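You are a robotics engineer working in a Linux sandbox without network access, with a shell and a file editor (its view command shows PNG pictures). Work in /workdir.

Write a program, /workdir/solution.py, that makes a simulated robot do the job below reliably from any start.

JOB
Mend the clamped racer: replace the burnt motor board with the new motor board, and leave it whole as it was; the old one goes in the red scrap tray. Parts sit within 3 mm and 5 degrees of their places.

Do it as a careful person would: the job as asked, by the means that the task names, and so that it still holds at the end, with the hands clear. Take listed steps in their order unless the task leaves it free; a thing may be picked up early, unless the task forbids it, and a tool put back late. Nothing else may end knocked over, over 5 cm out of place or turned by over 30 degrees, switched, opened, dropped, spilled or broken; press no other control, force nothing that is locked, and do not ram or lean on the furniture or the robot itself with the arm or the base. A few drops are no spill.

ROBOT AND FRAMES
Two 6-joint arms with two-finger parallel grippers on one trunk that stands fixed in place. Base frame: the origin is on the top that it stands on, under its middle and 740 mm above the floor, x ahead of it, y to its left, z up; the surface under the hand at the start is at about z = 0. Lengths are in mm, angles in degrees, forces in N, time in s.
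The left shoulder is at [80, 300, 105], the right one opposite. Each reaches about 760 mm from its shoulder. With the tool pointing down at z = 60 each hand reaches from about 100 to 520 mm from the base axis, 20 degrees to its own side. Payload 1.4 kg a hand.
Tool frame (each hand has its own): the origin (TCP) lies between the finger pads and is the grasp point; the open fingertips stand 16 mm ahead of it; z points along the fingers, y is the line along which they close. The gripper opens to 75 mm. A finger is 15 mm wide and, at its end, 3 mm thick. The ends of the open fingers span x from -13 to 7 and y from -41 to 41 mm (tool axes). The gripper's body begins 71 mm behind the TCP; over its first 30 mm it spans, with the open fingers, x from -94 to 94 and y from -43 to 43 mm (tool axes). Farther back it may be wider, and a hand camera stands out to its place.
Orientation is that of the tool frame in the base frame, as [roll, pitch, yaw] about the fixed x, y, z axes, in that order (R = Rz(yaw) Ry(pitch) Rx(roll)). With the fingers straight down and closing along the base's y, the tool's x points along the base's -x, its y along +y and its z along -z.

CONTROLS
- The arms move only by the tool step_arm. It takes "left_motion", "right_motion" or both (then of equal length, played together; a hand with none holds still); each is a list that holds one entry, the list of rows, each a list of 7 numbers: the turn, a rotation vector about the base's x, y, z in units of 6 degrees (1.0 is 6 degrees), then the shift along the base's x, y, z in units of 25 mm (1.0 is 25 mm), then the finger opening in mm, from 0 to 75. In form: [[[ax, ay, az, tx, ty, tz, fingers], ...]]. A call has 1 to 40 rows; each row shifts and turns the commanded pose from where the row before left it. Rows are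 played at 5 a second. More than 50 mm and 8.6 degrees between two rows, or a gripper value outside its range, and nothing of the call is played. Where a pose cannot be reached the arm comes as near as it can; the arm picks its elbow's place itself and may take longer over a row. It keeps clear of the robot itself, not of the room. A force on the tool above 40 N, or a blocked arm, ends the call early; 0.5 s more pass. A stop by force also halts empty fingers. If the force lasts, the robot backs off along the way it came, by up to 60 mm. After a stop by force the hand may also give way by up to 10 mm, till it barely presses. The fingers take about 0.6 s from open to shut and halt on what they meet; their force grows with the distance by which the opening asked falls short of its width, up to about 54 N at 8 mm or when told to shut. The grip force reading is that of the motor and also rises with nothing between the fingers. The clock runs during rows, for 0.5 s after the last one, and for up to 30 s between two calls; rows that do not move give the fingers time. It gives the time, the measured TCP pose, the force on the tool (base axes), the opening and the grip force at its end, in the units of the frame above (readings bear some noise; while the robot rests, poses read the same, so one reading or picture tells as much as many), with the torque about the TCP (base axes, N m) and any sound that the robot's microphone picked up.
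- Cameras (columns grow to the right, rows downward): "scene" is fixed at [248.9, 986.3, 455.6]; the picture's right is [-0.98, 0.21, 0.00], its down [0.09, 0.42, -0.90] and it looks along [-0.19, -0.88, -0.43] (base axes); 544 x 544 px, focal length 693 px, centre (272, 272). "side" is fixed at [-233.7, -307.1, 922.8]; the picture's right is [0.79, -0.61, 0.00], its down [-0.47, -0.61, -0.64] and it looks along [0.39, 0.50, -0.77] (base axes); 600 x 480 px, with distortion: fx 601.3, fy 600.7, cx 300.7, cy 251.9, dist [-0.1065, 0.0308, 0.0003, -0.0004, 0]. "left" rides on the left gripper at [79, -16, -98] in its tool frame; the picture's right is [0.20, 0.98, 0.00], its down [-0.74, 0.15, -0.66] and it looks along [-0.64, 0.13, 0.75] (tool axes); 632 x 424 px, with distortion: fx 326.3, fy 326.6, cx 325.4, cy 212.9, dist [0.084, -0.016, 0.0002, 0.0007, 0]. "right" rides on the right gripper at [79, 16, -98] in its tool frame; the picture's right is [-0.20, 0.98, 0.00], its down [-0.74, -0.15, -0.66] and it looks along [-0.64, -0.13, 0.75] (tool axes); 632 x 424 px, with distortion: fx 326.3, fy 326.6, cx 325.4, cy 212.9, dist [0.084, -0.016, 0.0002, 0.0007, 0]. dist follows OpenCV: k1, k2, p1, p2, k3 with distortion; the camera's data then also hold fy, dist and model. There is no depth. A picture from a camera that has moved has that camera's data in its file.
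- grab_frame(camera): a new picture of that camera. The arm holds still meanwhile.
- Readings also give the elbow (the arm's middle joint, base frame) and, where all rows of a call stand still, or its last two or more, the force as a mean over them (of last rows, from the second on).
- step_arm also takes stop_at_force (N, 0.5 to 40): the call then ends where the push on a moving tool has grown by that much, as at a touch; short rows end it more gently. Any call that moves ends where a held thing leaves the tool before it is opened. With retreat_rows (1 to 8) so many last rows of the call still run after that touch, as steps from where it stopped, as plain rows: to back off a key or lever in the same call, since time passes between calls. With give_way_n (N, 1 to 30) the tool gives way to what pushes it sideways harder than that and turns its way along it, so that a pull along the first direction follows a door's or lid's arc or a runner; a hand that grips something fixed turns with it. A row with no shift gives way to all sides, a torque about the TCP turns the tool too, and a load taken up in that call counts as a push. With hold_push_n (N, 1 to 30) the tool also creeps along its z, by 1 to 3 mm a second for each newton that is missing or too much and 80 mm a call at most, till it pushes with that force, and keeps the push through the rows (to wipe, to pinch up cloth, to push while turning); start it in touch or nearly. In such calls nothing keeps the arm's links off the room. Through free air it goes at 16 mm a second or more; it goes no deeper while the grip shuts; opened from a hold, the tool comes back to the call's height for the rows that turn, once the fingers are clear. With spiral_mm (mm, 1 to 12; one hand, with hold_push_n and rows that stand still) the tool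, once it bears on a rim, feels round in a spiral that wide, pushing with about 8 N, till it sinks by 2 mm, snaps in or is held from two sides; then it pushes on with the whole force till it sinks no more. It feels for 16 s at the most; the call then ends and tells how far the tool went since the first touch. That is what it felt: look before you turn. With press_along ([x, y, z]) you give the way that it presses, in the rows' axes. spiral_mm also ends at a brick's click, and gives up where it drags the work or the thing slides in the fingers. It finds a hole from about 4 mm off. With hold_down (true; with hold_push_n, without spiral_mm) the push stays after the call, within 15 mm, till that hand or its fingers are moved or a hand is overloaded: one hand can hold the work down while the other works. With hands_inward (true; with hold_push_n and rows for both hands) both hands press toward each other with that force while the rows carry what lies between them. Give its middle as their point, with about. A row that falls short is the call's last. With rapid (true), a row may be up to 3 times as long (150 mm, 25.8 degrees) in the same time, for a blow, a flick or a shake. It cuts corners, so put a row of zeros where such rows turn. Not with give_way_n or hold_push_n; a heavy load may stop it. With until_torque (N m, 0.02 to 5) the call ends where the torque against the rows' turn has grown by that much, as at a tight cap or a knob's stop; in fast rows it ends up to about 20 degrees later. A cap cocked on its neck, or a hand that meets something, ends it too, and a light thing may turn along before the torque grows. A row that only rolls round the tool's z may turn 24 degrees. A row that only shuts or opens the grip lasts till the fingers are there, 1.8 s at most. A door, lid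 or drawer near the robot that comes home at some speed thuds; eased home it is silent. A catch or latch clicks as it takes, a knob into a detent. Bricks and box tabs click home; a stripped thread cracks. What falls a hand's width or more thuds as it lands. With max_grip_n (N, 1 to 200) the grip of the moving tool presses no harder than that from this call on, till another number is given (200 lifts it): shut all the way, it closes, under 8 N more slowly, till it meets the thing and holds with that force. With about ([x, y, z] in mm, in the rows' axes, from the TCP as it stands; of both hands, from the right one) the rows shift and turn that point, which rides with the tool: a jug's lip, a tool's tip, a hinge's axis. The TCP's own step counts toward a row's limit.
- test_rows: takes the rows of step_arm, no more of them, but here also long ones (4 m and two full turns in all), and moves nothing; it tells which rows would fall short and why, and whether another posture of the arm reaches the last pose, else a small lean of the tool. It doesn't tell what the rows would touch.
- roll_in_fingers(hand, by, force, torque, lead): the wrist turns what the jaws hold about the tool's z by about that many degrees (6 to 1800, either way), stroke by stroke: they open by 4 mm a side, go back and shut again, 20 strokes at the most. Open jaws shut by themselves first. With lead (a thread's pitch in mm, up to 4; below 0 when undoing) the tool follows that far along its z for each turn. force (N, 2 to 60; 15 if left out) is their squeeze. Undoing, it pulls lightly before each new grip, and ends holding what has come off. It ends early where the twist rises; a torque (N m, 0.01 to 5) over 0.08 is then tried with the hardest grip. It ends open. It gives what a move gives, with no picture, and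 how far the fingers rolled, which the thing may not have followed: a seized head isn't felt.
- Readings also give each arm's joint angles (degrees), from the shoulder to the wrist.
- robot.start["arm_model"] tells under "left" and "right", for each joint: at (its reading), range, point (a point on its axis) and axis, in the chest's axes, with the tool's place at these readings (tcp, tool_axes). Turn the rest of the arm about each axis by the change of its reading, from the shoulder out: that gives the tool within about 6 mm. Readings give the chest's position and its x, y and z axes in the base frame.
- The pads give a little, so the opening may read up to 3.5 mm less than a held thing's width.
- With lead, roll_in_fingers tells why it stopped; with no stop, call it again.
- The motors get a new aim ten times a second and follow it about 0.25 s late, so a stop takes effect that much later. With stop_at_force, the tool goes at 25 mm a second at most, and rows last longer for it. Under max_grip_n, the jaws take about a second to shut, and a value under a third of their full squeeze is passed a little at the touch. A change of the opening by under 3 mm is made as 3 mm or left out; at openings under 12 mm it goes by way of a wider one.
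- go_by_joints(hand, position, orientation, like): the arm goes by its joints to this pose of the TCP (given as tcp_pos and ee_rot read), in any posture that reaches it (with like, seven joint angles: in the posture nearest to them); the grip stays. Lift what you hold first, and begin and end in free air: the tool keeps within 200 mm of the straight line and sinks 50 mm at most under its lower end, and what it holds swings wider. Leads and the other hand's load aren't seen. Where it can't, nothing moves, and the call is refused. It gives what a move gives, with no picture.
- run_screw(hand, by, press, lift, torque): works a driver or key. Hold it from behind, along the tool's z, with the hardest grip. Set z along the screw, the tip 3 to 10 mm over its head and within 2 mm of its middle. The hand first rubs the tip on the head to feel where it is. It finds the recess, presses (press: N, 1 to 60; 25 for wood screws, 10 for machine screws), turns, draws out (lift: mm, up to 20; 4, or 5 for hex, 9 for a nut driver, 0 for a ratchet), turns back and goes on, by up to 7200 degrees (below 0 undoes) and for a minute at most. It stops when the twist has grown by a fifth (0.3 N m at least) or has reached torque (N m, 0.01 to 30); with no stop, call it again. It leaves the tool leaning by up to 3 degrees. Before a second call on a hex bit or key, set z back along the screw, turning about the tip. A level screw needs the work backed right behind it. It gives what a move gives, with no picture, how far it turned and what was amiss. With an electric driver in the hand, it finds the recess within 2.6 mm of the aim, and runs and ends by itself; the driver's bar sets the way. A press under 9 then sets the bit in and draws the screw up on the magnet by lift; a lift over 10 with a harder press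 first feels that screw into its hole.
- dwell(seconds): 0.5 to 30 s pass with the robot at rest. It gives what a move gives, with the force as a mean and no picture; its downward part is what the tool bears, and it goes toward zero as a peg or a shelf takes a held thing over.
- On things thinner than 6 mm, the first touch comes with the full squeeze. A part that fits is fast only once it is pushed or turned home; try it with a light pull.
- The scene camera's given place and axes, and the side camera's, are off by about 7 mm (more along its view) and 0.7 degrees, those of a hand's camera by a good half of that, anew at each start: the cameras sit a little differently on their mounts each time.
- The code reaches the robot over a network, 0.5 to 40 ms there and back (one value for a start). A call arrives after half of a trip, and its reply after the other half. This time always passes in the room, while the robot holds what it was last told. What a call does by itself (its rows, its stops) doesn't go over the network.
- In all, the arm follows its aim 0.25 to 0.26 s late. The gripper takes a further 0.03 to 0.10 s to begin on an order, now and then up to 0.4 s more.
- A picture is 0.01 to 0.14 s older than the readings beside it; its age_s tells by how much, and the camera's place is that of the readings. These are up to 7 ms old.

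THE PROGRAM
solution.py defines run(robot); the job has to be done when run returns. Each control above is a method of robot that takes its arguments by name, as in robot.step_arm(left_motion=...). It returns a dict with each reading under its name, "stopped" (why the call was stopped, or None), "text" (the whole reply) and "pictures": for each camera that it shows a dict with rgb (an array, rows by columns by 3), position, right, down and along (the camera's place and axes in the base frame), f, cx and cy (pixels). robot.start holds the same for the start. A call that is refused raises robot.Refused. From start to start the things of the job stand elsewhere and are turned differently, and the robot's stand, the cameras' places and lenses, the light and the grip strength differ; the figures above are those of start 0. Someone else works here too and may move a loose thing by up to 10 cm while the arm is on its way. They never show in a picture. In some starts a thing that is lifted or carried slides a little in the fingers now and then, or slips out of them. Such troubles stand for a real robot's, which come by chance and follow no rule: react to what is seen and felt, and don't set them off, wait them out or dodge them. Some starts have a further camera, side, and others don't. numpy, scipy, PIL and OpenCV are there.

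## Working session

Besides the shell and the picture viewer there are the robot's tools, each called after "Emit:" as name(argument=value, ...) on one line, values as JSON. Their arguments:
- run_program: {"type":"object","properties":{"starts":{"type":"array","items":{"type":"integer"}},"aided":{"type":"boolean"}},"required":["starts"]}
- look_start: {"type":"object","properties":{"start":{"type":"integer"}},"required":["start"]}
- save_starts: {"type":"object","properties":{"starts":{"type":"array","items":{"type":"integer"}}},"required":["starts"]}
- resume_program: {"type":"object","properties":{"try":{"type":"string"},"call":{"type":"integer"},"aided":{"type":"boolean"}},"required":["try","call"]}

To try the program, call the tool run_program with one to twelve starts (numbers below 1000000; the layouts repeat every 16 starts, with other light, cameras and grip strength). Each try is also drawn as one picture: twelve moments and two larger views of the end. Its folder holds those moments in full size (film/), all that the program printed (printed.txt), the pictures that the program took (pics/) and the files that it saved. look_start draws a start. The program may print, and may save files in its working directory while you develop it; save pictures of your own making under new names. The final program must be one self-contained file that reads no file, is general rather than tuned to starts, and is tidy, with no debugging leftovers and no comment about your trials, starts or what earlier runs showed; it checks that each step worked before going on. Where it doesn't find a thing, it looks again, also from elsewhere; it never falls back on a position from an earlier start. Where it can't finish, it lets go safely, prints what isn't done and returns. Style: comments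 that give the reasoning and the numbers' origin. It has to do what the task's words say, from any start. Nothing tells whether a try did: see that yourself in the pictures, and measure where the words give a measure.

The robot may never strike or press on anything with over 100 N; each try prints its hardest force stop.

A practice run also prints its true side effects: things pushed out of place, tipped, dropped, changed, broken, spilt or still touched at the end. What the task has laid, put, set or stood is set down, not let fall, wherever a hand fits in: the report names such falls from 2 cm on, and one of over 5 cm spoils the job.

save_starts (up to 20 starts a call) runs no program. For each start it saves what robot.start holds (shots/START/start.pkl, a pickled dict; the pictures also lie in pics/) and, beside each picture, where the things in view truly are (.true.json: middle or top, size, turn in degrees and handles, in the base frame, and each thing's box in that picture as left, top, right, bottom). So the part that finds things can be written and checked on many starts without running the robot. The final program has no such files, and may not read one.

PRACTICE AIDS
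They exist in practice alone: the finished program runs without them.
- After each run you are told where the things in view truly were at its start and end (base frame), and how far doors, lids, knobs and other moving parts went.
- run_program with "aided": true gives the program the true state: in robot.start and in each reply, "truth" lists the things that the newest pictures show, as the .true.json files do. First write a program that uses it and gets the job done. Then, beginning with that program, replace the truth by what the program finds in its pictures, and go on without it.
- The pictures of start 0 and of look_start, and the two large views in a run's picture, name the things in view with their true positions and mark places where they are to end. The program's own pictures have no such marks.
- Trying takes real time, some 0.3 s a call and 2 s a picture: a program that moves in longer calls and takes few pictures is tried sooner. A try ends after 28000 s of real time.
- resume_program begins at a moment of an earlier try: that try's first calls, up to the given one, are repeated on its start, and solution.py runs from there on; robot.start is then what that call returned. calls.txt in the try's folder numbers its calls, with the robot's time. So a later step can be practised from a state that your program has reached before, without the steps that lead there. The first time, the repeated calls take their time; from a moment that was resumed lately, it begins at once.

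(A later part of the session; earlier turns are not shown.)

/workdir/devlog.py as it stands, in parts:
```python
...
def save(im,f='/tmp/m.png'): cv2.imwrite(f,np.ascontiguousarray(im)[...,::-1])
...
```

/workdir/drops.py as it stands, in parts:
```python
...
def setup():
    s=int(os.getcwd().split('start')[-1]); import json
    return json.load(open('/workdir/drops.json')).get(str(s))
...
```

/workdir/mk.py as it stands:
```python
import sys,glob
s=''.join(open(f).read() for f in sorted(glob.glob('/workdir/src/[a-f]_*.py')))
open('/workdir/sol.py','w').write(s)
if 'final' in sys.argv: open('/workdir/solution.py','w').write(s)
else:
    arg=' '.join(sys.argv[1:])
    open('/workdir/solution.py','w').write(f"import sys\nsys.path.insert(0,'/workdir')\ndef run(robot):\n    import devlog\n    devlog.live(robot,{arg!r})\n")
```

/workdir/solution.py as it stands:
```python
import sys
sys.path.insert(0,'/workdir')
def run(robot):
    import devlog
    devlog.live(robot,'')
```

```bash
cd /workdir; sed -n 1,330p src/f_job.py
```

```text
# ----------------------------------------------------------------------------------- the job

STACK, TRAY, TABLE = 'on the racer', 'in the tray', 'on the table'

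# Two rounds of places to look from, for the left hand (the right one's are their mirror image):
# x, y, z of the TCP, its yaw, and how far the fingers lean forward. Each round covers all of the
# table that the hands can reach. They lie nearer to the robot than the hands start, where
# nothing tall stands.
LOOKOUTS = (((225, 330, 160, 75, 20), (225, 370, 140, -45, 0), (200, 250, 140, -90, 20),
             (150, 130, 180, -105, 10), (200, 170, 160, 30, 10)),
            ((200, 370, 160, 75, 10), (200, 330, 140, -30, 0), (225, 250, 140, -75, 0),
             (200, 130, 160, -120, 0), (225, 130, 160, -90, 0), (225, 210, 160, 45, 10)))
REST = (225, 320, 130, 0, 0)

LEANS = (0, 8, -8, 16, -16, 24, -24, 30)   # any more, and the gripper's body meets the table
DETOUR = 6   # the cost of one more grasp, on the scale of strain and crowding


def mirrored(arm, x, y, z, yaw, lean):
    side = np.sign(arm.base[1])
    return pose([x, side * y, z], turn([0, -lean, 0]) @ DOWN, side * yaw)


class Job:
    def __init__(self, robot):
        self.arms = [Arm(robot, 'left'), Arm(robot, 'right')]
        self.calibration, self.table = Calibration(self.arms), Table(self.arms)
        self.racer, self.tray = racer_frame(), scrap_tray()
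        self.burnt, self.new = burnt_board(), new_board()
        self.controller, self.canopy = flight_controller(), canopy()
        self.things = [self.racer, self.tray, self.burnt, self.new, self.controller, self.canopy]
        self.stack = [self.burnt, self.controller, self.canopy]
        self.fitter = None     # the arm that works on the racer
        self.working = None    # the arm that is away from its resting place
        self.setbacks = []     # (arm, tool pose, cost) of what did not work
        self.steps = [(self.canopy, TABLE), (self.controller, TABLE), (self.burnt, TRAY),
                      (self.new, STACK), (self.controller, STACK), (self.canopy, STACK)]

    # ---- seeing things

    def others(self, *left_out):
        """The things whose place is known."""
        return [thing for thing in self.things if thing.trusted and thing not in left_out]

    def screens(self, view, *left_out):
        return view.fingers + [planes for thing in self.others(*left_out)
                               for planes in planes_of(thing.solids, thing.pose)]

    def seat(self, height):
        """The level pose at that height over the stack's middle."""
        return levelled(self.racer.pose @ pose([0, 0, height]))

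    def fit_racer(self, view, guess, shift, tilt, starts):
        """Fit the frame, with the top part on it, from one start after the other."""
        outlines = self.racer.outlines + [outline.placed(pose([0, 0, part.seat])) for part in self.stack[-1:]
                                          for outline in part.outlines if outline.kind != 'hole']
        solids = self.racer.solids + [Solid(solid.points + [0, 0, part.seat])
                                      for part in self.stack for solid in part.solids]
        screens, fits = self.screens(view, self.racer, *self.stack), []
        for start in starts:
            fits.append(Fit(view, outlines, solids, screens, guess, shift, tilt, start))
            if fits[-1].match > 0.8:
                break
        fit = max(fits, key=lambda fit: fit.match * fit.amount, default=None)
        return fit if fit and fit.match > 0.6 and fit.amount > 40 else None

    def note_racer(self, view, fit):
        for thing, height in [(self.racer, 0)] + [(part, part.seat) for part in self.stack]:
            thing.note(view.arm, view.angles, fit.pose @ pose([0, 0, height]))
            thing.trusted = True

    def see_racer(self, view):
        """Sight the racer near where it is known to be."""
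        guess = self.calibration.racer
        laden = view.arm.load is not None

        def starts():
            yield guess
            for part in [] if laden else self.stack[-1:]:
                face, _ = match_face(view, part, raised(guess, part.seat), 50, range(-9, 10, 3),
                                     view.fingers)
                yield raised(face, -part.seat)
            for sx, sy in CORNERS:
                yield pose([3 * sx, 3 * sy, 0]) @ guess

        # A held part hides most of the frame; then the calibration has to supply the tilt.
        fit = self.fit_racer(view, guess, *((3, 0.7) if laden else (15, 4)), starts())
        if fit:
            self.note_racer(view, fit)
            if not laden:
                self.calibration.add(view, fit)
        return fit is not None

    def fit_loose(self, view, thing, floors):
        """All fits of the thing in the view, as (fit, floor). The leaflet shows the same things,
        but its prints do not match a level thing of the true size at the true height."""
        screens, out = self.screens(view, thing), []
        for floor in floors:
            for _, place in paint_patches(view, thing, floor):
                if floor > TRAY_FLOOR and self.racer.trusted and self.off_racer(place) > 110:
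                    continue
                start, score = match_face(view, thing, pose(place), max(thing.half) * 1.2,
                                          range(0, thing.symmetry, 6), screens)
                if score < 0.25:
                    continue
                distance = length(place - view.eye)
                fit = fit_any_way_round(view, thing, screens, start, 5 + distance / 20)
                if (fit.match > 0.65 and fit.amount > 25 and tilt_of(fit.pose) < 12
                        and abs(fit.pose[2, 3] - floor) < 6 + distance / 10
                        and thing.scorched in (None, looks_scorched(view, fit.pose, screens))):
                    out.append((fit, floor))
        return out

    def off_racer(self, place):
        return length(place[:2] - self.racer.pose[:2, 3])

    def see(self, view, thing):
        """Sight a thing anywhere in the view."""
        if thing in self.stack:
            return self.see_racer(view)
        floors = [0] if thing is self.tray or not thing.sighting else [0, thing.seat]
        fit, floor = max(self.fit_loose(view, thing, floors), default=(None, 0),
                         key=lambda found: found[0].merit())
        thing.trusted = fit is not None
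        if fit is None:
            return False
        T = fit.pose if thing.lettering is None else read_lettering(view, thing, fit.pose)
        if thing.sighting:   # of its equal poses, keep to the one it had
            change = wrap(yaw_of(thing.pose) - yaw_of(T))
            T = T @ pose(yaw=thing.symmetry * round(change / thing.symmetry))
        thing.note(view.arm, view.angles, T)
        if thing is self.tray or self.place_of(thing) == TABLE:
            self.calibration.add(view, fit, 0)
        if thing is not self.tray:
            self.table.note_under(thing)
        return True

    def see_held(self, view):
        """Measure how the part lies in the fingers; it may have slid or tipped in them."""
        part, guess = view.arm.load, view.arm.load.pose
        fits = []
        for drop, pitch in ((0, 0), (5, 0), (0, 12), (0, -12), (10, 0), (5, 24), (5, -24)):
            start = moved(guess, np.r_[0, 0, -drop, view.tool[:3, 1] * pitch], guess[:3, 3])
            fits.append(Fit(view, part.outlines, part.solids, view.fingers, guess, 6, 8, start,
                            (16, 12, 8, 5, 3, 2, 2)))
            if fits[-1].match > 0.8:
                break
        fit = max(fits, key=lambda fit: fit.match)
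        if fit.match > 0.6:
            part.note(view.arm, view.angles, fit.pose)
        return fit.match > 0.6

    def place_of(self, part):
        """Where a part that is not held lies, by its last sighting; None if in no proper place."""
        T = part.pose
        if part in self.stack:
            return STACK
        if self.tray.trusted and np.all(np.abs((inverse(self.tray.pose) @ T)[:2, 3]) < self.tray.half):
            return TRAY if T[2, 3] < TRAY_FLOOR + 8 and tilt_of(T) < 10 else None
        return TABLE if T[2, 3] < 6 + length(part.in_hand[:3, 3]) / 15 and tilt_of(T) < 8 else None

    def look(self, arm):
        view = arm.look()
        self.table.note(view, self.screens(view))
        return view

    def viewpoints(self, arm, place, wrists):
        """Poses that look at a place from 130 mm up, with the wrist turned by these angles."""
        radius = length(place[:2] - arm.base)
        near = arm.base + (place[:2] - arm.base) * np.clip(radius, 150, 340) / radius
        yaws = arm.bearing(place) + np.array(wrists)
        return [pose([*near, 130], DOWN, yaw) @ pose([25, 0, 0]) for yaw in yaws]

    def find(self, thing):
        """Look for a thing: from here, round where it was, then over the whole table."""
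        arms, stops = self.arms, []
        if self.working:
            stops.append((self.working, None))
        if thing.sighting:
            place = thing.pose[:3, 3]
            arms = sorted(arms, key=lambda arm: length(place[:2] - arm.base))
            stops += [(arms[0], T) for T in self.viewpoints(arms[0], place, (0, 80, -80))]
        stops += [(arm, mirrored(arm, *lookout)) for lookouts in LOOKOUTS for arm in arms
                  for lookout in lookouts]
        for arm, T in stops:
            if T is not None:
                self.travel(arm, T)
            view = self.look(arm)
            if self.see(view, thing):
                return view
        raise GiveUp(f'the {thing.name} is nowhere to be seen')

    # ---- the first look round

    def survey(self):
        views = []
        for lookouts in LOOKOUTS:
            for arm in self.arms:
                own = []
                for lookout in lookouts:
                    self.travel(arm, mirrored(arm, *lookout))
                    own.append(arm.look())
                arm.calibrate_colours(own)
                if not arm.calibrate_mount(own):
                    raise GiveUp(f'the {arm.side} camera does not show its fingers')
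                for view in own:
                    view.refresh()
                self.table.learn(own)
                views += own
            if self.discover_racer(views):
                break
        else:
            raise GiveUp('the racer is nowhere to be seen')

        # Views with the wrist turned well to both sides tell the joints' errors apart.
        place = self.racer.pose[:3, 3]
        self.fitter = min(self.arms, key=lambda arm: length(place[:2] - arm.base))
        for T in self.viewpoints(self.fitter, place, (-75, 0, 75)):
            self.travel(self.fitter, T)
            views.append(self.fitter.look())
            self.see_racer(views[-1])
        for thing in (self.tray, self.new):
            self.discover(thing, views)
        for view in views:
            view.refresh()
            self.table.note(view, self.screens(view))
        for thing in (self.tray, self.new):
            if not thing.trusted:
                self.find(thing)
        return True

    def discover_racer(self, views):
        """The racer is found by its canopy, and borne out by the frame round it."""
        found = []
        for view in views:
            for top, _ in self.fit_loose(view, self.canopy, [self.canopy.seat]):
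                start = top.pose @ pose([0, 0, -self.canopy.seat])
                fit = self.fit_racer(view, levelled(start), 20, 4, [start])
                if fit:
                    found.append((fit, view))
        if found:
            fit, best = max(found, key=lambda pair: pair[0].merit())
            self.note_racer(best, fit)
            self.calibration.add(best, fit)
            for view in views:
                if view is not best:
                    view.refresh()
                    if view.shows(self.seat(76)[None, :3, 3], view.fingers)[0]:
                        self.see_racer(view)
        return bool(found)

    def discover(self, thing, views):
        found = []
        for view in views:
            view.refresh()
            found += [(fit.merit(), view) for fit, _ in self.fit_loose(view, thing, [0])]
        if found:
            self.see(max(found, key=lambda pair: pair[0])[1], thing)

    # ---- moving about

    def make_way(self, arm):
        """One hand works at a time; the other waits at its side of the table."""
        if self.working not in (None, arm):
            self.rest()

    def travel(self, arm, goal):
        """Go to the goal, keeping hand and load 12 mm above all that lies within 30 mm of them,
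        and above a board's height in any case."""
        self.make_way(arm)
        self.working = arm
        heights = self.table.known([thing for thing in self.things
                                    if thing.sighting and thing is not arm.load])
        size = 2 * int(30 / Table.CELL) + 1
        heights = cv2.dilate(heights, cv2.getStructuringElement(cv2.MORPH_ELLIPSE, (size, size)))
        probes = hand_probes(*sorted([arm.gap, arm.order], reverse=True))
        if arm.load:
            probes = np.vstack([probes, apply(arm.load.in_hand, arm.load.corners)])
        path = arm.path(goal, 25)
        poses = np.array([arm.tool] + [T for T, _ in path])
        points, places = np.array([apply(T, probes) for T in poses]), poses[:, :3, 3]
        lack = np.maximum(self.table.at(heights, points[..., :2]), 20) + 12 - points[..., 2]
        # The hand lags, so it starts to climb early: slopes of 1 in 2 at the most.
        needed = (places[:, 2] + lack.max(1) - length(places[:, None, :2] - places[:, :2]) / 2).max(1)
        if needed[0] > places[0, 2] + 3:
            arm.settle(raised(arm.tool, needed[0] - places[0, 2]), 5, 15)
        stopped = arm.follow([(raised(T, max(0, z - T[2, 3])), seed)
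                              for (T, seed), z in zip(path, needed[1:])])
        if stopped:
            raise Mishap(f'the {arm.side} hand was stopped on its way: {stopped}')
        if length(goal[:3, 3] - arm.tool[:3, 3]) > 8:
            arm.settle(goal, 8, 15)

    def rest(self):
        arm = self.working
        arm.order = 75.0
        self.travel(arm, mirrored(arm, *REST))
        self.working = None

    # ---- choosing grasps and places

    def hand_cost(self, part, arm, hold, heights, places, yaws):
        """The cost (places by yaws) of the tool's pose hold, shifted and turned so."""
        headings = yaws + heading(hold)
        probes = apply(hold, hand_probes(part.opening, part.width))
        cost = crowding(self.table.room(heights, probes, places, yaws)) + strain(arm, places, headings)
        for other, T, penalty in self.setbacks:
            if other is arm:
                cost += penalty * np.outer(length(places - T[:2, 3]) < 30,
                                           np.abs(wrap(headings - heading(T))) < 40)
        return cost

    def setback(self, arm, T, penalty, message):
        """Make the tool pose T less likely to be chosen again; returns the Mishap to raise."""
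        self.setbacks.append((arm, T, penalty))
        return Mishap(message)

    def next_moves(self, part, goal, holds, direct=True):
        """For each way to hold the part, (arm, tool pose in its frame): the cost of bringing it
        to the goal, and where it is to go next, which is STACK or a pose to set it down in.

        Where a hold does not serve at the goal, the part is set down on the table on the way,
        placed and turned so that the hold which does serve is an easy one.
        """
        here, heights = part.pose, self.table.heights(self.others(part))
        yaws = np.arange(0.0, 360, 15) + yaw_of(self.racer.pose)
        outline = np.vstack([part.corners, disc(0, 0, part.half[0]), disc(0, 0, 8)])
        outline = np.unique(outline.round() * [1, 1, 0], axis=0)

        def costs(ways, places, floor):
```

```bash
cd /workdir; sed -n 331,650p src/f_job.py
```

```text
            """The upright hand reaches 415 mm with room to lift; leaning out, it reaches less."""
            common = (crowding(self.table.room(heights, outline + [0, 0, floor], places, yaws))
                      + np.abs(wrap(yaws - yaw_of(here))) / 180)
            out = []
            for arm, hold in ways:
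                near = length(places - arm.base) < 415 - 5.5 * max(lean_of(hold), 0)
                cost = self.hand_cost(part, arm, raised(hold, floor), heights, places, yaws)
                out.append(np.where(near[:, None], common + cost, np.inf))
            return np.array(out)

        def best(cost, places, floor):
            row, column = np.unravel_index(np.argmin(cost), cost.shape)
            return cost[row, column], pose([*places[row], floor], yaw=yaws[column])

        # Only the racer's own arm, with its camera over the nose, sees the posts well enough.
        finishers, finish = [(self.fitter, part.grasp(0))], np.zeros(1)
        moves = [(np.inf, None)] * len(holds)
        if goal == TRAY:
            places = apply(self.tray.pose, [(x, y, 0) for x in range(-20, 21, 10)
                                            for y in range(-30, 31, 10)])[:, :2]
            finishers = [(arm, part.grasp(yaw)) for arm in self.arms for yaw in part.grasps]
            finish = costs(finishers, places, TRAY_FLOOR).min((1, 2))
            if direct:
                moves = [best(cost, places, TRAY_FLOOR) for cost in costs(holds, places, TRAY_FLOOR)]
        elif goal == STACK and direct:
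            moves = [(0 if arm is self.fitter and abs(heading(hold)) < 45 and abs(lean_of(hold)) < 12
                      else np.inf, STACK) for arm, hold in holds]

        places = self.table.places[::4, ::4][(heights == 0)[::4, ::4]]
        places = places[np.min([length(places - arm.base) for arm in self.arms], 0) < 400]
        onward = np.min(costs(finishers, places, 0) + finish[:, None, None], 0)
        # Where no finisher reaches, the part at least gets nearer to one.
        onward = np.minimum(onward, 30 + length(places - self.fitter.base)[:, None] / 20)
        onward += DETOUR * (1 + part.rests) + length(places - here[:2, 3])[:, None] / 100
        relays = [best(cost + onward, places, 0) for cost in costs(holds, places, 0)]
        return [min(pair, key=lambda move: move[0]) for pair in zip(moves, relays)]

    def destination(self, arm, goal, direct=True):
        """Where the held part is to go next."""
        part = arm.load
        cost, target = self.next_moves(part, goal, [(arm, inverse(part.in_hand))], direct)[0]
        if not np.isfinite(cost):
            raise Mishap(f'there is no place for the {part.name}')
        return target

    def choose_grasp(self, part, goal):
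        """The best arm and hold for taking the part, counting what has to follow. Close to the
        racer or to the robot's feet and mast, the hand may only fit in with a lean."""
        if part in self.stack:
            return self.fitter, part.grasp(0)
        heights, place = self.table.heights(self.others(part)), part.pose[:2, 3]
        ways = [(arm, yaw) for arm in self.arms for yaw in part.grasps]
        moves = self.next_moves(part, goal, [(arm, part.grasp(yaw)) for arm, yaw in ways])
        options = []
        for (arm, yaw), (onward, _) in zip(ways, moves):
            for lean in LEANS:
                hold = part.grasp(yaw, lean)
                T = part.lying @ hold
                if arm.bends_to(T) and arm.bends_to(raised(T, part.height)):
                    cost = self.hand_cost(part, arm, pose([*-place, 0]) @ T, heights, place[None], np.zeros(1))
                    options.append((cost.item() + onward + (lean / 10) ** 2, arm, hold))
        for cost, arm, hold in sorted(options, key=lambda option: option[0]):
            self.make_way(arm)
            if np.isfinite(cost) and arm.reaches(part.lying @ hold, part.opening):
                return arm, hold
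        part.trusted = False
        raise Mishap(f'no hand gets at the {part.name}')

    # ---- handling parts

    def pick(self, arm, part, hold):
        planned, clear = part.pose, part.height - part.tips + 8

        def goal():
            return part.lying @ hold

        arm.order = part.opening
        self.travel(arm, raised(goal(), clear + 45))
        for _ in range(4):
            if not self.see(self.look(arm), part):
                part.trusted = False
                raise Mishap(f'the {part.name} is not where it was')
            change = difference(part.pose, planned)
            if length(change[:2]) > 30 or abs(change[5]) > 12:
                raise Mishap(f'the {part.name} lies otherwise than planned for')
            miss = difference(raised(goal(), clear), arm.tool)
            if length(miss[:2]) < 3 and abs(miss[2]) < 5 and length(miss[3:]) < 3:
                break
            arm.settle(raised(goal(), clear), 2.5, 12)
        else:
            raise self.setback(arm, goal(), 5, f'the hand does not get over the {part.name}')

        height = arm.lower(goal(), 8)
        if height > 2.5:
            raise self.setback(arm, goal(), 5, f'the fingers met something beside the {part.name}')
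        if height < -2:   # so deep, they would also shut on what lies under the part
            arm.settle(goal(), 2, 4)
        # The fingers draw the part into their middle and square to them.
        x, _, z = (inverse(arm.tool) @ part.pose)[:3, 3]
        in_hand = pose([x, 0, z], inverse(hold)[:3, :3])
        arm.set_fingers(0.0)
        if not arm.grips(part):
            part.trusted = False
            raise Mishap(f'the fingers shut to {arm.gap} mm, which is not the {part.name}')
        on_posts = part.pose[2, 3] > 30 and self.off_racer(part.pose[:3, 3]) < 15
        arm.load, self.stack = part, [other for other in self.stack if other is not part]
        part.note(arm, arm.angles, arm.tool @ in_hand)
        part.attempts = 0
        if on_posts:
            self.draw_off(arm)
        else:
            self.draw_out(arm)

    def draw_off(self, arm):
        """Lift the part straight up until it is clear of the posts."""
        part, top = arm.load, raised(arm.tool, POST_TOP + 12 - arm.load.pose[2, 3])
        for _ in range(3):
            arm.glide(top, 5, stop_at_force=20)
            if part.pose[2, 3] > POST_TOP + 6:
                return
        arm.unload()
        raise Mishap(f'the {part.name} does not come off')

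    def draw_out(self, arm):
        """A part that lies close by a motor is drawn aside before it is lifted past it."""
        part = arm.load
        shifts = np.vstack([disc(0, 0, radius)[:, :2] for radius in (0, 10, 20, 30)])
        probes = np.vstack([apply(arm.tool, hand_probes(arm.gap, arm.gap))]
                           + [apply(raised(part.pose, 6), solid.points) for solid in part.solids])
        room = self.table.room(self.table.heights(self.others(part)), probes, shifts, [0])[:, 0]
        shift = shifts[np.argmax(np.minimum(room, 10) - length(shifts) / 10)]
        if shift.any():
            arm.glide(raised(arm.tool, 8), 5)
            arm.glide(pose([*shift, 0]) @ arm.tool, 5, stop_at_force=10)

    def let_go(self, arm):
        """Open the fingers and lift them clear, to where the camera sees the part well."""
        part = arm.unload()
        arm.set_fingers(part.opening)
        arm.settle(raised(arm.tool, part.height - part.tips + 50), 8, 12)

    def set_down(self, arm, target):
        part = arm.load
        goal = target @ inverse(part.in_hand)
        if not (arm.bends_to(goal) and arm.reaches(goal, part.opening)):
            raise self.setback(arm, goal, 50, f'the {arm.side} hand does not fit where the {part.name} was to go')
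        self.travel(arm, raised(goal, 25))
        height = arm.lower(target @ inverse(part.in_hand), 5, 12)
        if abs(height) > 4:   # it may have slid in the fingers
            self.see_held(arm.look())
            if arm.lower(target @ inverse(part.in_hand), 5, 12) > 6:
                self.table.note_obstacle(target[:2, 3])
                raise Mishap(f'something lies where the {part.name} was to go')
        part.rests += 1
        self.let_go(arm)

    def check_tray(self, arm):
        """The tray is loose and may have been moved: see it again before anything is laid in."""
        place = self.tray.pose[:3, 3]
        wrist = np.clip(wrap(heading(arm.tool) - arm.bearing(place)), -60, 60)
        self.travel(arm, self.viewpoints(arm, place, [wrist])[0])
        if not self.see(self.look(arm), self.tray):
            raise Mishap('the tray is not where it was')

    def line_up(self, arm, height, within):
        """Bring the held part over the stack's middle, seeing both in the same picture."""
        part = arm.load
        for _ in range(5):
            view = arm.look()
            if not (self.see_held(view) and self.see_racer(view)):
                raise Mishap(f'the {part.name} and the racer are not both in sight')
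            miss = difference(self.seat(height), part.pose)
            if length(miss[:2]) < within and -3 < miss[2] < 1.5 and abs(miss[5]) < 1 and length(miss[3:5]) < 2:
                return
            # Friction holds the hand some mm off to one side on the way up and to the other on
            # the way down, so each correction ends in a descent, as the fit itself will.
            goal = self.seat(height) @ inverse(part.in_hand)
            arm.follow([(raised(goal, z), arm.angles) for z in (8, 8, 4, 0)], stop_at_force=8)

    def mount(self, arm):
        part = arm.load
        part.attempts += 1
        self.travel(arm, self.seat(POST_TOP + 20) @ inverse(part.in_hand))
        if part.entry < POST_TOP:
            self.line_up(arm, POST_TOP + 5, 2)
            arm.lower(self.seat(part.entry + 8) @ inverse(part.in_hand), 6)
        self.line_up(arm, part.entry + 4, 1)
        goal = self.seat(part.seat) @ inverse(part.in_hand)
        height = arm.lower(goal, 5, 12)
        if height > 2:   # it bears on the posts' tips: feel round for the holes
            arm.play([np.zeros(6)] * 2, hold_push_n=6, spiral_mm=4)
            height = arm.tool[2, 3] - goal[2, 3]
        if 2 < height < part.entry - part.seat - 3:
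            height = arm.lower(goal, 8, 15)
        if height > 4:
            self.draw_off(arm)
            raise Mishap(f'the {part.name} stays {height:.0f} mm above its seat')
        part.fittings += 1
        self.let_go(arm)

    def snapped(self):
        """The canopy pops as it comes off its catch, and snaps as it goes home."""
        return [sound for sound in self.fitter.sounds if sound in ('pop', 'snap')][-1:] == ['snap']

    def press_home(self):
        """Press on the middle of the canopy with shut fingers. Held in them it would bear on
        one edge; free, it levels itself, and its catch takes at 15 to 20 N."""
        arm = self.fitter
        top = self.seat(self.canopy.seat + self.canopy.height + 16) @ pose(axes=DOWN)
        arm.order = 0.0
        self.travel(arm, raised(top, 15))
        arm.settle(raised(top, 8), 2, 8)
        if abs(arm.lower(top, 4, 8)) < 6:
            for force in (22, 30):
                if not self.snapped():
                    arm.play([np.zeros(6)] * 10, hold_push_n=force)
        arm.settle(raised(top, 35), 8, 12)
        return self.snapped()

    def check_seat(self, part, view):
        """A part seen in its seat belongs to the stack again."""
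        if part not in self.stack and self.off_racer(part.pose[:3, 3]) < 10 and self.see_racer(view):
            miss = difference(part.pose, self.racer.pose @ pose([0, 0, part.seat]))
            if length(miss[:3]) < 2.5 and length(miss[3:]) < 4:
                self.stack.append(part)

    # ---- the steps

    def arrived(self, part, goal):
        """Whether a part that is not held is seen at its goal, and fast there."""
        if goal == TRAY and not self.tray.trusted:
            self.find(self.tray)
        if not part.trusted:
            self.check_seat(part, self.find(part))
        if self.place_of(part) != goal:
            return False
        if part is not self.canopy or goal != STACK or self.press_home():
            return True
        if part.fittings > 2:
            raise GiveUp('the canopy is in place, but its catch was not heard to take')
        return False

    def advance(self, part, goal):
        """Take the part up if it is not held, and bring it to its goal or nearer to it."""
        arm = self.working
        if arm is None or arm.load is None:
            if self.arrived(part, goal):
                return True
            arm, hold = self.choose_grasp(part, goal)
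            self.pick(arm, part, hold)
        # A part that twice fails to go on is set down, to be taken afresh.
        target = self.destination(arm, goal, self.tray.trusted if goal == TRAY else part.attempts < 2)
        if target is STACK:
            self.mount(arm)
        elif target[2, 3] == TRAY_FLOOR:
            self.check_tray(arm)
            self.set_down(arm, self.destination(arm, goal))
            self.tray.trusted = False   # the check is to rest on a fresh sight of both
        else:
            self.set_down(arm, target)
        return False

    def persist(self, attempts, action, *arguments):
        """Repeat an action until it reports success."""
        for _ in range(attempts):
            try:
                if action(*arguments):
                    return True
            except Mishap as mishap:
                print(f'{mishap}; trying again')
                self.back_off()
        return False

    def back_off(self):
        """Release what the fingers hold by mistake, and lift them above the stack."""
        arm = self.working
        if arm:
            with suppress(Mishap):
                if arm.load is None and arm.order == 0:
                    arm.set_fingers(min(max(arm.gap + 18, 60), 75))
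                arm.glide(raised(arm.tool, max(0, 105 - arm.tool[2, 3])), 10)

    def work(self):
        if not self.persist(3, self.survey):
            raise GiveUp('the hands cannot look round the table')
        while self.steps:
            part, goal = self.steps[0]
            part.rests = 0
            if not self.persist(20, self.advance, part, goal):
                raise GiveUp(f'the {part.name} could not be brought {goal}')
            self.steps.pop(0)

    def withdraw(self):
        """Set down what is still held, and take the hand clear of the work."""
        arm = self.working
        if arm and arm.load:
            self.set_down(arm, self.destination(arm, TABLE))
        if arm:
            self.rest()
        return True


def run(robot):
    job = Job(robot)
    try:
        job.work()
        print('Done: the new motor board is in the racer, the burnt one in the tray.')
    except GiveUp as reason:
        print(f'Stopped: {reason}.')
        print('Not done:', '; '.join(f'{part.name} {goal}' for part, goal in job.steps))
    if not job.persist(5, job.withdraw):
        print('Not done: the hand could not be freed and taken clear.')
```

```bash
cd /workdir; ls runs | awk -F_ '{print $1}' | uniq -c | tr '\n' ' '; echo; grep -l "left the fingers" runs/*/log.txt runs/*/printed.txt 2>/dev/null | grep -v 028_; cat devlog.py; cat drops.py; cat tools/brief.sh tools/clean.sh; ls runs/027_start84
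```

```text
      1 002       1 003       1 004       1 005       2 006       1 007       1 008       4 009       2 010       2 011       1 012      12 013       3 014       1 015       1 016       1 017       1 018       1 019       1 020       1 021       1 022       8 023       6 024      12 025      12 026      12 027      12 028 
runs/023_start18/log.txt
runs/025_start40/log.txt
runs/025_start40/printed.txt
"""dev harness: records replies, logs, replays"""
import sys,pickle,time,glob,traceback,importlib,os
import numpy as np, cv2
sys.path.insert(0,'/workdir')
import sol
np.set_printoptions(precision=1,suppress=True,linewidth=220)
class End(BaseException): pass
def pack(r):
    r=dict(r)
    if r.get('pictures'):
        r['pictures']={k:{**p,'rgb':cv2.imencode('.png',np.asarray(p['rgb'])[...,::-1],[cv2.IMWRITE_PNG_COMPRESSION,1])[1]} for k,p in r['pictures'].items()}
    return r
def unpack(r):
    r=dict(r)
    if r.get('pictures'):
        r['pictures']={k:{**p,'rgb':cv2.imdecode(p['rgb'],1)[...,::-1].copy()} for k,p in r['pictures'].items()}
    return r
class Refused(Exception): pass
class Proxy:
    def __init__(s,robot,tape=None,upto=10**9):
        s.robot=robot; s.tape=tape; s.upto=upto; s.rec=[]; s.n=0; s.truth={}
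        s.start=unpack(tape['start']) if tape else robot.start
        s.Refused=robot.Refused if robot else Refused
    def __getattr__(s,name):
        def call(**kw):
            if s.tape and s.n<min(s.upto,len(s.tape['calls'])):
                n,k,r=s.tape['calls'][s.n]
                if n!=name or k.keys()!=kw.keys(): print('TAPE DIVERGES at',s.n+1,n,name,list(k),list(kw)); raise End()
                s.rec.append((n,k,r)); r=unpack(r)
            elif s.robot is None: raise End()
            else:
                r=None
                if name=='step_arm' and DROP[0]:
                    import drops; r=drops.inject(s.robot,JOB[0],DROP[0],kw)
                    if r: DROP[0]=None
                r=r or getattr(s.robot,name)(**kw); s.rec.append((name,kw,pack(r)))
            s.n+=1
            if 'truth' in r:
                t=r['truth']; t=t['things'] if isinstance(t,dict) else t
                for x in t: s.truth[x['name']]=x
            if name=='test_rows':
                if 'every' not in r['text']: print(f'  #{s.n} test',r['text'][:120])
            elif name!='grab_frame':
                h='left' if 'left_motion' in kw else 'right'
                extra=[l for l in r['text'].split('\n') if not l.startswith(('left_','right_','time_s','chest','left joints','right joints','stopped'))]
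                o={k:v for k,v in kw.items() if 'motion' not in k}
                rows=np.array(kw[h+'_motion'][0])
                if VERBOSE[0]: print(f"  #{s.n} t{r['time_s']} {h[0]} n{len(rows)} d{rows[:,3:6].sum(0)*25} {o or ''} p{np.array(r[h+'_tcp_pos'])} F{np.array(r[h+'_wrist_force'])} gap {r[h+'_finger_gap']}/{r[h+'_gripper_force']}",(r['stopped'] or '')[:70],[e[:110] for e in extra] or '')
            return r
        return call
DROP=[None]; KEEP=[False]; VERBOSE=[True]; PX=[None]; JOB=[None]; HOOK={}
def fmt(T): return f"{T[:3,3]} yaw {sol.yaw_of(T):.1f} tilt {sol.tilt_of(T):.1f}"
def instrument():
    if hasattr(sol,'_done'): return
    sol._done=True
    def wrapm(cls,name,before=None,after=None):
        f=getattr(cls,name)
        def g(self,*a,**k):
            if before: before(self,*a,**k)
            r=f(self,*a,**k)
            if after: after(self,r,*a,**k)
            if name in HOOK: HOOK[name](self,r,*a,**k)
            return r
        setattr(cls,name,g)
    J=sol.Job
    wrapm(J,'__init__',after=lambda s,r,*a:JOB.__setitem__(0,s))
    wrapm(sol.Arm,'look',after=lambda s,r:setattr(r,'n',PX[0].n))
    def fit_after(s,r,view,outlines,solids,screens,*a,**k):
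        LAST.append(s)
        if KEEP[0]: s.view,s.outlines,s.solids,s.screens=view,outlines,solids,screens; s.cam=view.to_camera@s.pose; FITS.append(s)
        if len(FITS)>400: del FITS[0]
    wrapm(sol.Fit,'__init__',after=fit_after)
    def ms():
        o=' '.join(f'{f.match:.2f}/{f.amount:.0f}' for f in LAST); LAST.clear(); return '('+o+')'
    wrapm(sol.Arm,'calibrate_mount',after=lambda s,r,v:print('mount',s.side,sol.difference(s.mount,s.given_mount),ms()))
    def see_after(s,r,view,thing):
        if thing not in s.stack: print(f' see#{view.n}',thing.name,fmt(thing.pose) if r else 'NO',ms())
    wrapm(J,'see',after=see_after)
    wrapm(J,'see_racer',after=lambda s,r,view:print(f' racer#{view.n}',fmt(s.racer.pose) if r else 'NO',ms()))
    wrapm(J,'see_held',after=lambda s,r,view:print(f' held#{view.n}',view.arm.load.in_hand[:3,3],sol.turn_of(view.arm.load.in_hand@sol.pose(axes=sol.DOWN)),'' if r else 'NO',fmt(view.arm.load.pose),ms()))
    wrapm(J,'survey',after=lambda s,r:print('survey done: offsets',s.arms[0].offsets,s.arms[1].offsets,'racer',fmt(s.calibration.racer)))
    wrapm(J,'discover_racer',after=lambda s,r,v:print('discover_racer',r,ms()))
    wrapm(J,'discover',after=lambda s,r,t,v:print('discover',t.name,t.trusted,ms()))
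    wrapm(J,'persist',before=lambda s,n,a,*x:x and print('=== bring',x[0].name,x[1]))
    wrapm(J,'choose_grasp',after=lambda s,r,p,g:print(' grasp',r[0].side,round(sol.heading(r[1])),'lean',round(sol.lean_of(r[1]))))
    wrapm(J,'destination',after=lambda s,r,*a:print(' dest',r if isinstance(r,str) else fmt(r)))
    for n in ('pick','mount','set_down','find','line_up','let_go','press_home'): wrapm(J,n,before=lambda s,*a,n=n:print('-',n,*[x.name for x in a if hasattr(x,'name')]))
    wrapm(sol.Arm,'lower',after=lambda s,r,*a:print(f' lower -> {r:.1f}'))
    def seat_after(s,r,p,v):
        if s.off_racer(p.pose[:3,3])<30: print(' seat check',p.name,sol.difference(p.pose,s.racer.pose@sol.pose([0,0,p.seat])),p in s.stack)
    wrapm(J,'check_seat',after=seat_after)
FITS=[]; LAST=[]
def go(px,arg=''):
    instrument(); PX[0]=px; t=time.process_time()
    try:
        if 'survey' in arg:
            j=sol.Job(px); j.survey()
        elif 'exp' in arg:
            import exp; exp.run(px)
        else: sol.run(px)
    except End: print('end of tape')
    except Exception: traceback.print_exc(file=sys.stdout)
    j=JOB[0]
    if j: print('calls',px.n,'pics',sum(n=='grab_frame' for n,_,_ in px.rec),'MB',__import__('resource').getrusage(0).ru_maxrss//1024,'cpu',round(time.process_time()-t,1),'offsets',j.arms[0].offsets,j.arms[1].offsets)
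def live(robot,arg=''):
    tape=None; upto=0
    if arg.startswith('resume'):
        _,run,upto=arg.split()[:3]; tape=pickle.load(open(f'/workdir/runs/{run}/tape.pkl','rb')); upto=int(upto)
    px=Proxy(robot,tape,upto)
    if 'drops' in arg:
        import drops; DROP[0]=drops.setup()
    out=sys.stdout; sys.stdout=f=open('log.txt','w',buffering=1)
    try: go(px,arg)
    finally:
        sys.stdout=out; f.close(); pickle.dump(dict(start=pack(px.start),calls=px.rec),open('tape.pkl','wb'))
        L=open('log.txt').read().split('\n')
        print('\n'.join(l[:100] for l in L if 'trying again' in l or l.startswith(('Done','Stopped','Not done','Traceback','EXP','TAPE')) or 'Error' in l)[-(2500 if 'exp' in arg else 250):])
def replay(run,arg='',upto=10**9):
    d=glob.glob(f'/workdir/runs/{run}*')[0]
    go(Proxy(None,pickle.load(open(d+'/tape.pkl','rb')),upto),arg)
def draw(fit,sc=1.5,im=None):
    v=fit.view
    if im is None: im=cv2.resize(v.rgb.astype(np.uint8),None,fx=sc,fy=sc,interpolation=cv2.INTER_CUBIC)
    T=v.place@fit.cam
    for o in fit.outlines:
        P,px,n,_=sol.trace(v,o,T); ok=v.shows(sol.apply(T,P),fit.screens+sol.planes_of(fit.solids,T))
        if not ok.any(): continue
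        t,w=sol.find_edges(v,o,px[ok],n[ok],2)
        for u,g in zip(px[ok],(sol.length(t-px[ok])<1.3)&(w>0.2)):
            cv2.circle(im,tuple(((u+0.5)*sc*16-8).astype(int).tolist()),12,(0,255,255) if g else (255,0,255),-1,cv2.LINE_AA,4)
    return im
def save(im,f='/tmp/m.png'): cv2.imwrite(f,np.ascontiguousarray(im)[...,::-1])
if __name__=='__main__':
    if '-q' in sys.argv: VERBOSE[0]=False
    replay(sys.argv[1],' '.join(sys.argv[2:]))
"""dev only: lets the held part go at a chosen place, to exercise the recovery"""
import os,numpy as np
# start: (steps left, 'S' stack or 'T' tray, distance from it)
PLAN={}
def setup():
    s=int(os.getcwd().split('start')[-1]); import json
    return json.load(open('/workdir/drops.json')).get(str(s))
def inject(robot,job,plan,kw):
    arm=job and job.working
    if not arm or not arm.load or len(job.steps)!=plan[0] or len(kw)>1: return None
    key=arm.side+'_motion'; rows=np.array(kw[key][0]); c=(job.racer if plan[1]=='S' else job.tray).pose[:2,3]
    p=arm.load.pose[:2,3]; inside=np.linalg.norm(p-c)<plan[2]
    for k,row in enumerate(rows):
        for f in np.arange(0.1,1.01,0.1):
            if (np.linalg.norm(p+f*row[3:5]*25-c)<plan[2])!=inside:
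                part=np.vstack([rows[:k],np.r_[row[:6]*f,row[6]]])
                robot.step_arm(**{key:[part.tolist()]})
                robot.step_arm(**{key:[[[0]*6+[75]]*3]})
                r=dict(robot.step_arm(**{key:[[[0]*6+[0]]*3]})); r['stopped']='INJECTED DROP'
                print('INJECTED',arm.load.name,plan,'height',round(arm.load.pose[2,3]+part[:,5].sum()*25))
                return r
        p=p+row[3:5]*25
#!/bin/bash
# brief.sh run [pattern]
grep -E '^(===| grasp| dest|survey|calls|Done|Stopped)|trying again| NO| seat check' runs/$1/log.txt | cut -c1-${2:-130}
#!/bin/bash
sed -E "s/ +\['head pan[^]]*\]'?\]?//; s/stopped in row ([0-9]+) \((left|right) hand\): the force on the tool changed by as.*/STOP\1/; s/\{'stop_at_force': ([0-9]+)\}/f\1/; s/ +/ /g" | cut -c1-${1:-170}
calls.txt
film
film.png
log.txt
pics
printed.txt
solution.py
tape.pkl
```

```bash
cd /workdir; grep -B14 -A10 "left the fingers" runs/025_start40/log.txt | tools/clean.sh 200; echo ------; grep -B14 -A10 "left the fingers" runs/023_start18/log.txt | tools/clean.sh 200
```

```text
 see#60 flight controller [347.1 237. -0.2] yaw 15.7 tilt 0.5 (1.00/164)
=== bring burnt motor board in the tray
 grasp left 0 lean 0
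- pick burnt motor board
 #61 t114.8 l n1 d[ 0. -0. 8.1] p[343.3 230.4 78.4] F[ 0.4 -0.3 -1.9] gap 60.9/0.1 
 #62 t117.4 l n10 d[ -91. -172.6 45.1] p[254.4 59. 128.8] F[-2.2 1.4 -1.9] gap 60.9/0.1 
 racer#63 [256.6 63. 0.5] yaw 0.5 tilt 0.5 (0.83/305)
 #64 t119.2 l n5 d[ -2. -0.4 -49.8] p[254.1 57.5 83.8] F[ 1.3 -0.5 0.9] gap 60.9/0.1 
 #65 t120.0 l n1 d[-1.8 1.2 -4.8] p[252.3 58.8 78. ] F[0.8 0. 0.2] gap 60.9/0.0 
 racer#66 [256.7 61.1 -0.5] yaw -0.0 tilt 0.8 (0.86/444)
 #67 t121.7 l n4 d[ 0.2 -1. -15.1] f8 p[252.2 57.9 63.7] F[ 0.3 0.1 -0.1] gap 60.9/0.2 
 lower -> 0.7
 #68 t123.0 l n3 d[0. 0. 0.] p[252.2 57.6 62.6] F[0. 1. 2.8] gap 40.9/53.6 
 #69 t124.6 l n8 d[ 0.1 -0.1 36.6] f20 p[251.1 60. 82.1] F[-1.7 1.3 -1.2] gap 0.0/40.2 stopped in row 6 (left hand): the held thing left the tool; the comman 
the burnt motor board left the fingers; trying again
 #70 t126.2 l n3 d[0. 0. 0.] p[251.3 59.8 81.8] F[ 1.1 -0.8 0.4] gap 59.8/0.1 
 #71 t127.3 l n3 d[ 0. -0. 23.7] p[250.2 61.4 100.5] F[-0.2 -0.6 -0.6] gap 59.8/0.1 
- find burnt motor board
 see#72 burnt motor board [257.2 63.6 44.9] yaw 0.8 tilt 2.2 (0.91/106)
 racer#72 [256.5 63.3 0.3] yaw 0.6 tilt 0.4 (0.94/379)
 seat check burnt motor board [0.6 0.1 0.6 0.4 1.9 0.2] True
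 grasp left 0 lean 0
- pick burnt motor board
 #73 t128.8 l n1 d[ 3.2 -1.8 23.9] p[252.8 58.8 124.8] F[-2.2 1.8 -1.9] gap 59.8/0.1 
 racer#74 [257.5 62.9 1. ] yaw 0.8 tilt 0.4 (0.87/365)
------
- pick new motor board
 #112 t166.1 r n16 d[ -0.4 -0.4 -26.2] p[184.6 -3.6 85.7] F[-0.3 0.8 0.3] gap 59.9/0.1 
 see#113 new motor board [189.4 -3.8 0.5] yaw -45.2 tilt 0.1 (0.98/199)
 #114 t168.0 r n5 d[ -1.3 -3. -48.9] p[182.7 -6.3 39.7] F[0. 1.2 1.6] gap 59.9/0.0 
 #115 t168.8 r n1 d[ 1.6 0.3 -3. ] p[183.1 -7.2 35.8] F[-0.8 -0.8 -1.2] gap 59.9/0.0 
 see#116 new motor board [190.3 -3.9 0. ] yaw -45.2 tilt 1.1 (0.98/239)
 #117 t170.4 r n4 d[ 0.5 0.7 -15.1] f8 p[184.2 -2.5 23.6] F[-0.5 -0.7 1.1] gap 59.9/0.2 
 #118 t171.3 r n2 d[ 0.4 -3.3 -2.5] f8 p[184.5 -6.1 20.7] F[0.6 0.8 0.8] gap 59.9/0.0 
 lower -> -0.4
 #119 t172.7 r n3 d[0. 0. 0.] p[184.3 -7.2 19.6] F[-1. -0.2 -0.4] gap 40.9/57.0 
 route right 180 [156. -20. 0.] yaw -75.2 tilt 0.0
- set_down
 #121 t174.2 r n3 d[-0.1 -0.3 33.2] p[183.1 -9.5 44.7] F[-1. -0.3 -1.1] gap 40.9/56.7 
 #122 t174.9 r n1 d[1.1 2. 8.1] p[184.7 -8.4 52.9] F[-0.5 0.2 -1.1] gap 42.0/0.3 
the new motor board left the fingers; trying again
 #123 t176.2 r n3 d[0. 0. 0.] p[185. -8.1 53.3] F[ 0.6 1.1 -1.7] gap 60.2/0.1 
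 #124 t177.9 r n6 d[-0.1 -0.5 53.7] p[184.8 -8.1 105.1] F[-0.7 0. -1. ] gap 60.2/0.0 
- find new motor board
 see#125 new motor board [191.7 -5.7 0.7] yaw -45.1 tilt 0.3 (0.98/194)
 route right 180 [156. -20. 0.] yaw -75.2 tilt 0.0
- pick new motor board
 #127 t179.4 r n1 d[ 0. -0.8 -23.5] p[185.4 -7.9 87.4] F[1.1 2.6 1.4] gap 60.2/0.0 
 see#128 new motor board [192. -5. -0.] yaw -45.3 tilt 0.3 (0.98/200)
 #129 t181.3 r n5 d[ 0.1 -0.1 -51.5] p[184.7 -7.4 42. ] F[-0.6 0.1 1.6] gap 60.2/0.1 
 #130 t182.0 r n1 d[ 1.7 0.3 -5.8] p[185.7 -8.7 35.3] F[-0.4 0.6 1.1] gap 60.2/0.0 
```

```bash
cd /workdir; python mk.py final; wc solution.py; rm -rf runs/0[01]*/pics runs/02[0-7]*/pics; python -c "import solution; print('ok')"
```

```text
 1676 10287 81718 solution.py
ok
```

Emit:
run_program(starts=[120])

```text
start 120: the program ran to its end; ended at 267 s after 181 calls; force stops 0; side effects: none; picture: runs/029_start120/film.png
truly, at the start (base frame, mm): new motor board middle [242.0, -216.0, 5.0], turned 87.0 degrees; drone canopy middle [247.0, 60.0, 58.0], turned -90.0 degrees; red scrap tray top [250.0, 350.0, 4.0], turned -90.0 degrees; scrap tray middle [250.0, 350.0, 13.0], turned -90.0 degrees; leaflet middle [580.0, 153.0, 133.0], turned -98.0 degrees; glue gun middle [615.0, -460.0, 18.0], turned -86.0 degrees; duct tape middle [615.0, 580.0, 24.0], turned -94.0 degrees
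truly, at the end (base frame, mm): new motor board middle [255.0, 60.0, 49.0], turned -90.0 degrees; drone canopy middle [247.0, 60.0, 58.0], turned -90.0 degrees; burnt motor board middle [248.0, 351.0, 9.0], turned -90.0 degrees; red scrap tray top [250.0, 350.0, 4.0], turned -90.0 degrees; scrap tray middle [250.0, 350.0, 13.0], turned -90.0 degrees; leaflet middle [580.0, 153.0, 133.0], turned -98.0 degrees; glue gun middle [615.0, -460.0, 18.0], turned -86.0 degrees
the new motor board lies otherwise than planned for; trying again
Done: the new motor board is in the racer, the burnt one in the tray.
```

```bash
cd /workdir; cat tools/tumble.py tools/off.py tools/pics.py tools/ed.py; cat drops.json; ls runs/028_start106/pics | head -100 | tr '\n' ' '
```

```text
from tools.off import *
import sys,time
names={'canopy':'canopy','flight':'controller','burnt':'burnt','new':'new'}
def run(runs,count=3):
  ims=[]
  for r in runs:
    job,view=setup(r); C=job.tape['calls']; L=open(f'/workdir/runs/{r}/log.txt').read()
    part=getattr(job,names[re.search(r'^INJECTED (\w+)',L,re.M).group(1)])
    k=[n for n,(c,kw,x) in enumerate(C) if x.get('stopped')=='INJECTED DROP'][0]
    m=re.findall(r'racer#\d+ \[(.*?)\] yaw (\S+)',L)[-1]; R=pose([*np.array(m[0].split(),float)[:2],0],yaw=float(m[1]))
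    for n in [n+1 for n in range(k,len(C)) if C[n][0]=='grab_frame'][:count]:
        v=view(n); sc=v.fingers+planes_of(job.racer.solids,R); fits=[]; t=time.time()
        for px,place in paint_patches(v,part,0):
            if length(place[:2]-R[:2,3])<260: fits.append(fit_tumbled(v,part,sc,px,length(place-v.eye)))
        if not fits: print(r[-3:],n,'-'); continue
        f=max(fits,key=Fit.merit); P=f.pose
        print(r[-3:],n,apply(P,part.middle),'up',P[2,:3].round(2).tolist(),'low %.0f'%apply(P,part.corners)[:,2].min(),'%.2f/%.0f'%(f.match,f.amount),len(fits),'%.1fs'%(time.time()-t))
        im=devlog.draw(f,1.5); u=(v.project(apply(P,part.middle))*1.5).astype(int).clip(110,[838,526])
        im=im[u[1]-110:u[1]+110,u[0]-110:u[0]+110].copy(); cv2.putText(im,f'{r[-3:]} {n}',(3,15),0,.5,(255,0,255),2); ims.append(im)
  while len(ims)%6: ims.append(ims[0]*0)
  devlog.save(np.vstack([np.hstack(ims[k:k+6]) for k in range(0,len(ims),6)]))
"""offline views from tapes: job,view=setup(run); view(n)"""
import sys,pickle,glob,re,numpy as np,io,contextlib
sys.path.insert(0,'/workdir'); import devlog,sol
from sol import *
def setup(run):
    t=pickle.load(open(f'/workdir/runs/{run}/tape.pkl','rb'))
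    devlog.KEEP[0]=True; devlog.instrument(); px=devlog.Proxy(None,t); devlog.PX[0]=px
    job=Job(px); arms={a.side:a for a in job.arms}
    def view(n):
        side,p=list(devlog.unpack(t['calls'][n-1][2])['pictures'].items())[0]
        a=arms[side]; a.read([r for c,k,r in t['calls'][:n] if c=='step_arm'][-1])
        a.take_reading(camera_pose(p)@inverse(a.given_mount),a.angles)
        v=View(a,p); v.n=n; return v
    own={'left':[],'right':[]}
    for n,(c,k,r) in enumerate(t['calls']):
        if c=='grab_frame' and len(own[k['camera']])<5: own[k['camera']].append(view(n+1))
    with contextlib.redirect_stdout(io.StringIO()):
      for s,a in arms.items(): a.calibrate_colours(own[s]); a.calibrate_mount(own[s])
    m=re.findall(r'offsets \[(.*?)\] \[(.*?)\]',open(f'/workdir/runs/{run}/log.txt').read())[-1]
    for a,o in zip(job.arms,m): a.offsets=np.array(o.split(),float)
    job.tape=t
    return job,view
import sys,pickle,glob,cv2,numpy as np
sys.path.insert(0,'/workdir'); import devlog
ims=[]; cache={}
for a in sys.argv[1:]:
    if not a.isdigit(): run=a; continue
    if run not in cache: cache[run]=pickle.load(open(glob.glob(f'/workdir/runs/{run}')[0]+'/tape.pkl','rb'))
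    r=devlog.unpack(cache[run]['calls'][int(a)-1][2]); im=list(r['pictures'].values())[0]['rgb'].copy()
    cv2.putText(im,a,(5,20),0,.6,(255,255,0),2); ims.append(im)
n=2 if len(ims)<=4 else 3
while len(ims)%n: ims.append(ims[0]*0)
im=np.vstack([np.hstack(ims[i:i+n]) for i in range(0,len(ims),n)])
if n==3: im=cv2.resize(im,None,fx=.75,fy=.75,interpolation=cv2.INTER_AREA)
devlog.save(im)
def sub(f,a,b,n=1):
    s=open(f).read(); assert s.count(a)>=1,(f,a); assert n!=1 or s.count(a)==1,(f,a,s.count(a)); open(f,'w').write(s.replace(a,b))
def between(f,a,b,new):
    s=open(f).read(); i=s.index(a); j=s.index(b,i); open(f,'w').write(s[:i]+new+s[j:])
A,B,C,D,E,F=['/workdir/src/'+x for x in ('a_geometry.py','b_models.py','c_vision.py','d_arm.py','e_table.py','f_job.py')]
{"101": [6, "S", 25], "103": [6, "S", 70], "104": [5, "S", 12], "105": [5, "S", 35], "106": [4, "S", 20], "107": [4, "S", 70], "108": [4, "T", 65], "109": [3, "S", 8], "110": [3, "S", 45], "113": [2, "S", 8], "115": [1, "S", 8], "116": [1, "S", 110]}000_left.json 000_left.png 000_right.json 000_right.png 000_scene.json 000_scene.png 000_side.json 000_side.png 002_left.json 002_left.png 005_left.json 005_left.png 007_left.json 007_left.png 010_left.json 010_left.png 013_left.json 013_left.png 017_right.json 017_right.png 019_right.json 019_right.png 022_right.json 022_right.png 025_right.json 025_right.png 028_right.json 028_right.png 032_left.json 032_left.png 035_left.json 035_left.png 037_left.json 037_left.png 040_left.json 040_left.png 043_left.json 043_left.png 058_left.json 058_left.png 060_left.json 060_left.png 064_left.json 064_left.png 077_left.json 077_left.png 079_left.json 079_left.png 083_left.json 083_left.png 095_left.json 095_left.png 098_left.json 098_left.png 101_left.json 101_left.png 103_left.json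 103_left.png 106_left.json 106_left.png 108_left.json 108_left.png 111_left.json 111_left.png 113_left.json 113_left.png 116_left.json 116_left.png 119_right.json 119_right.png 122_right.json 122_right.png 124_right.json 124_right.png 126_right.json 126_right.png 129_right.json 129_right.png 132_left.json 132_left.png 135_left.json 135_left.png 137_left.json 137_left.png 139_left.json 139_left.png 141_left.json 141_left.png 144_left.json 144_left.png 147_right.json 147_right.png 150_right.json 150_right.png 152_right.json 152_right.png 154_right.json 154_right.png 156_right.json 156_right.png 
```

```bash
cd /workdir; python mk.py; cat > /tmp/a.py <<'EOF'
from tools.off import *
ims=[]
for r,idx in (('028_start106',(0,1,2,3)),('028_start108',(0,1,2,3)),('028_start109',(0,1,2,3))):
    job,view=setup(r); C=job.tape['calls']
    k=[n for n,(c,kw,x) in enumerate(C) if x.get('stopped')=='INJECTED DROP'][0]
    ns=[n+1 for n in range(k,len(C)) if C[n][0]=='grab_frame']
    for i in idx:
        im=cv2.resize(view(ns[i]).rgb.clip(0,255).astype(np.uint8),None,fx=.62,fy=.62,interpolation=cv2.INTER_AREA); cv2.putText(im,f'{r[-3:]} {ns[i]}',(3,15),0,.5,(255,0,255),2); ims.append(im)
devlog.save(np.vstack([np.hstack(ims[k:k+4]) for k in range(0,12,4)]))
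EOF
python - < /tmp/a.py
```

```text
(no output)
```

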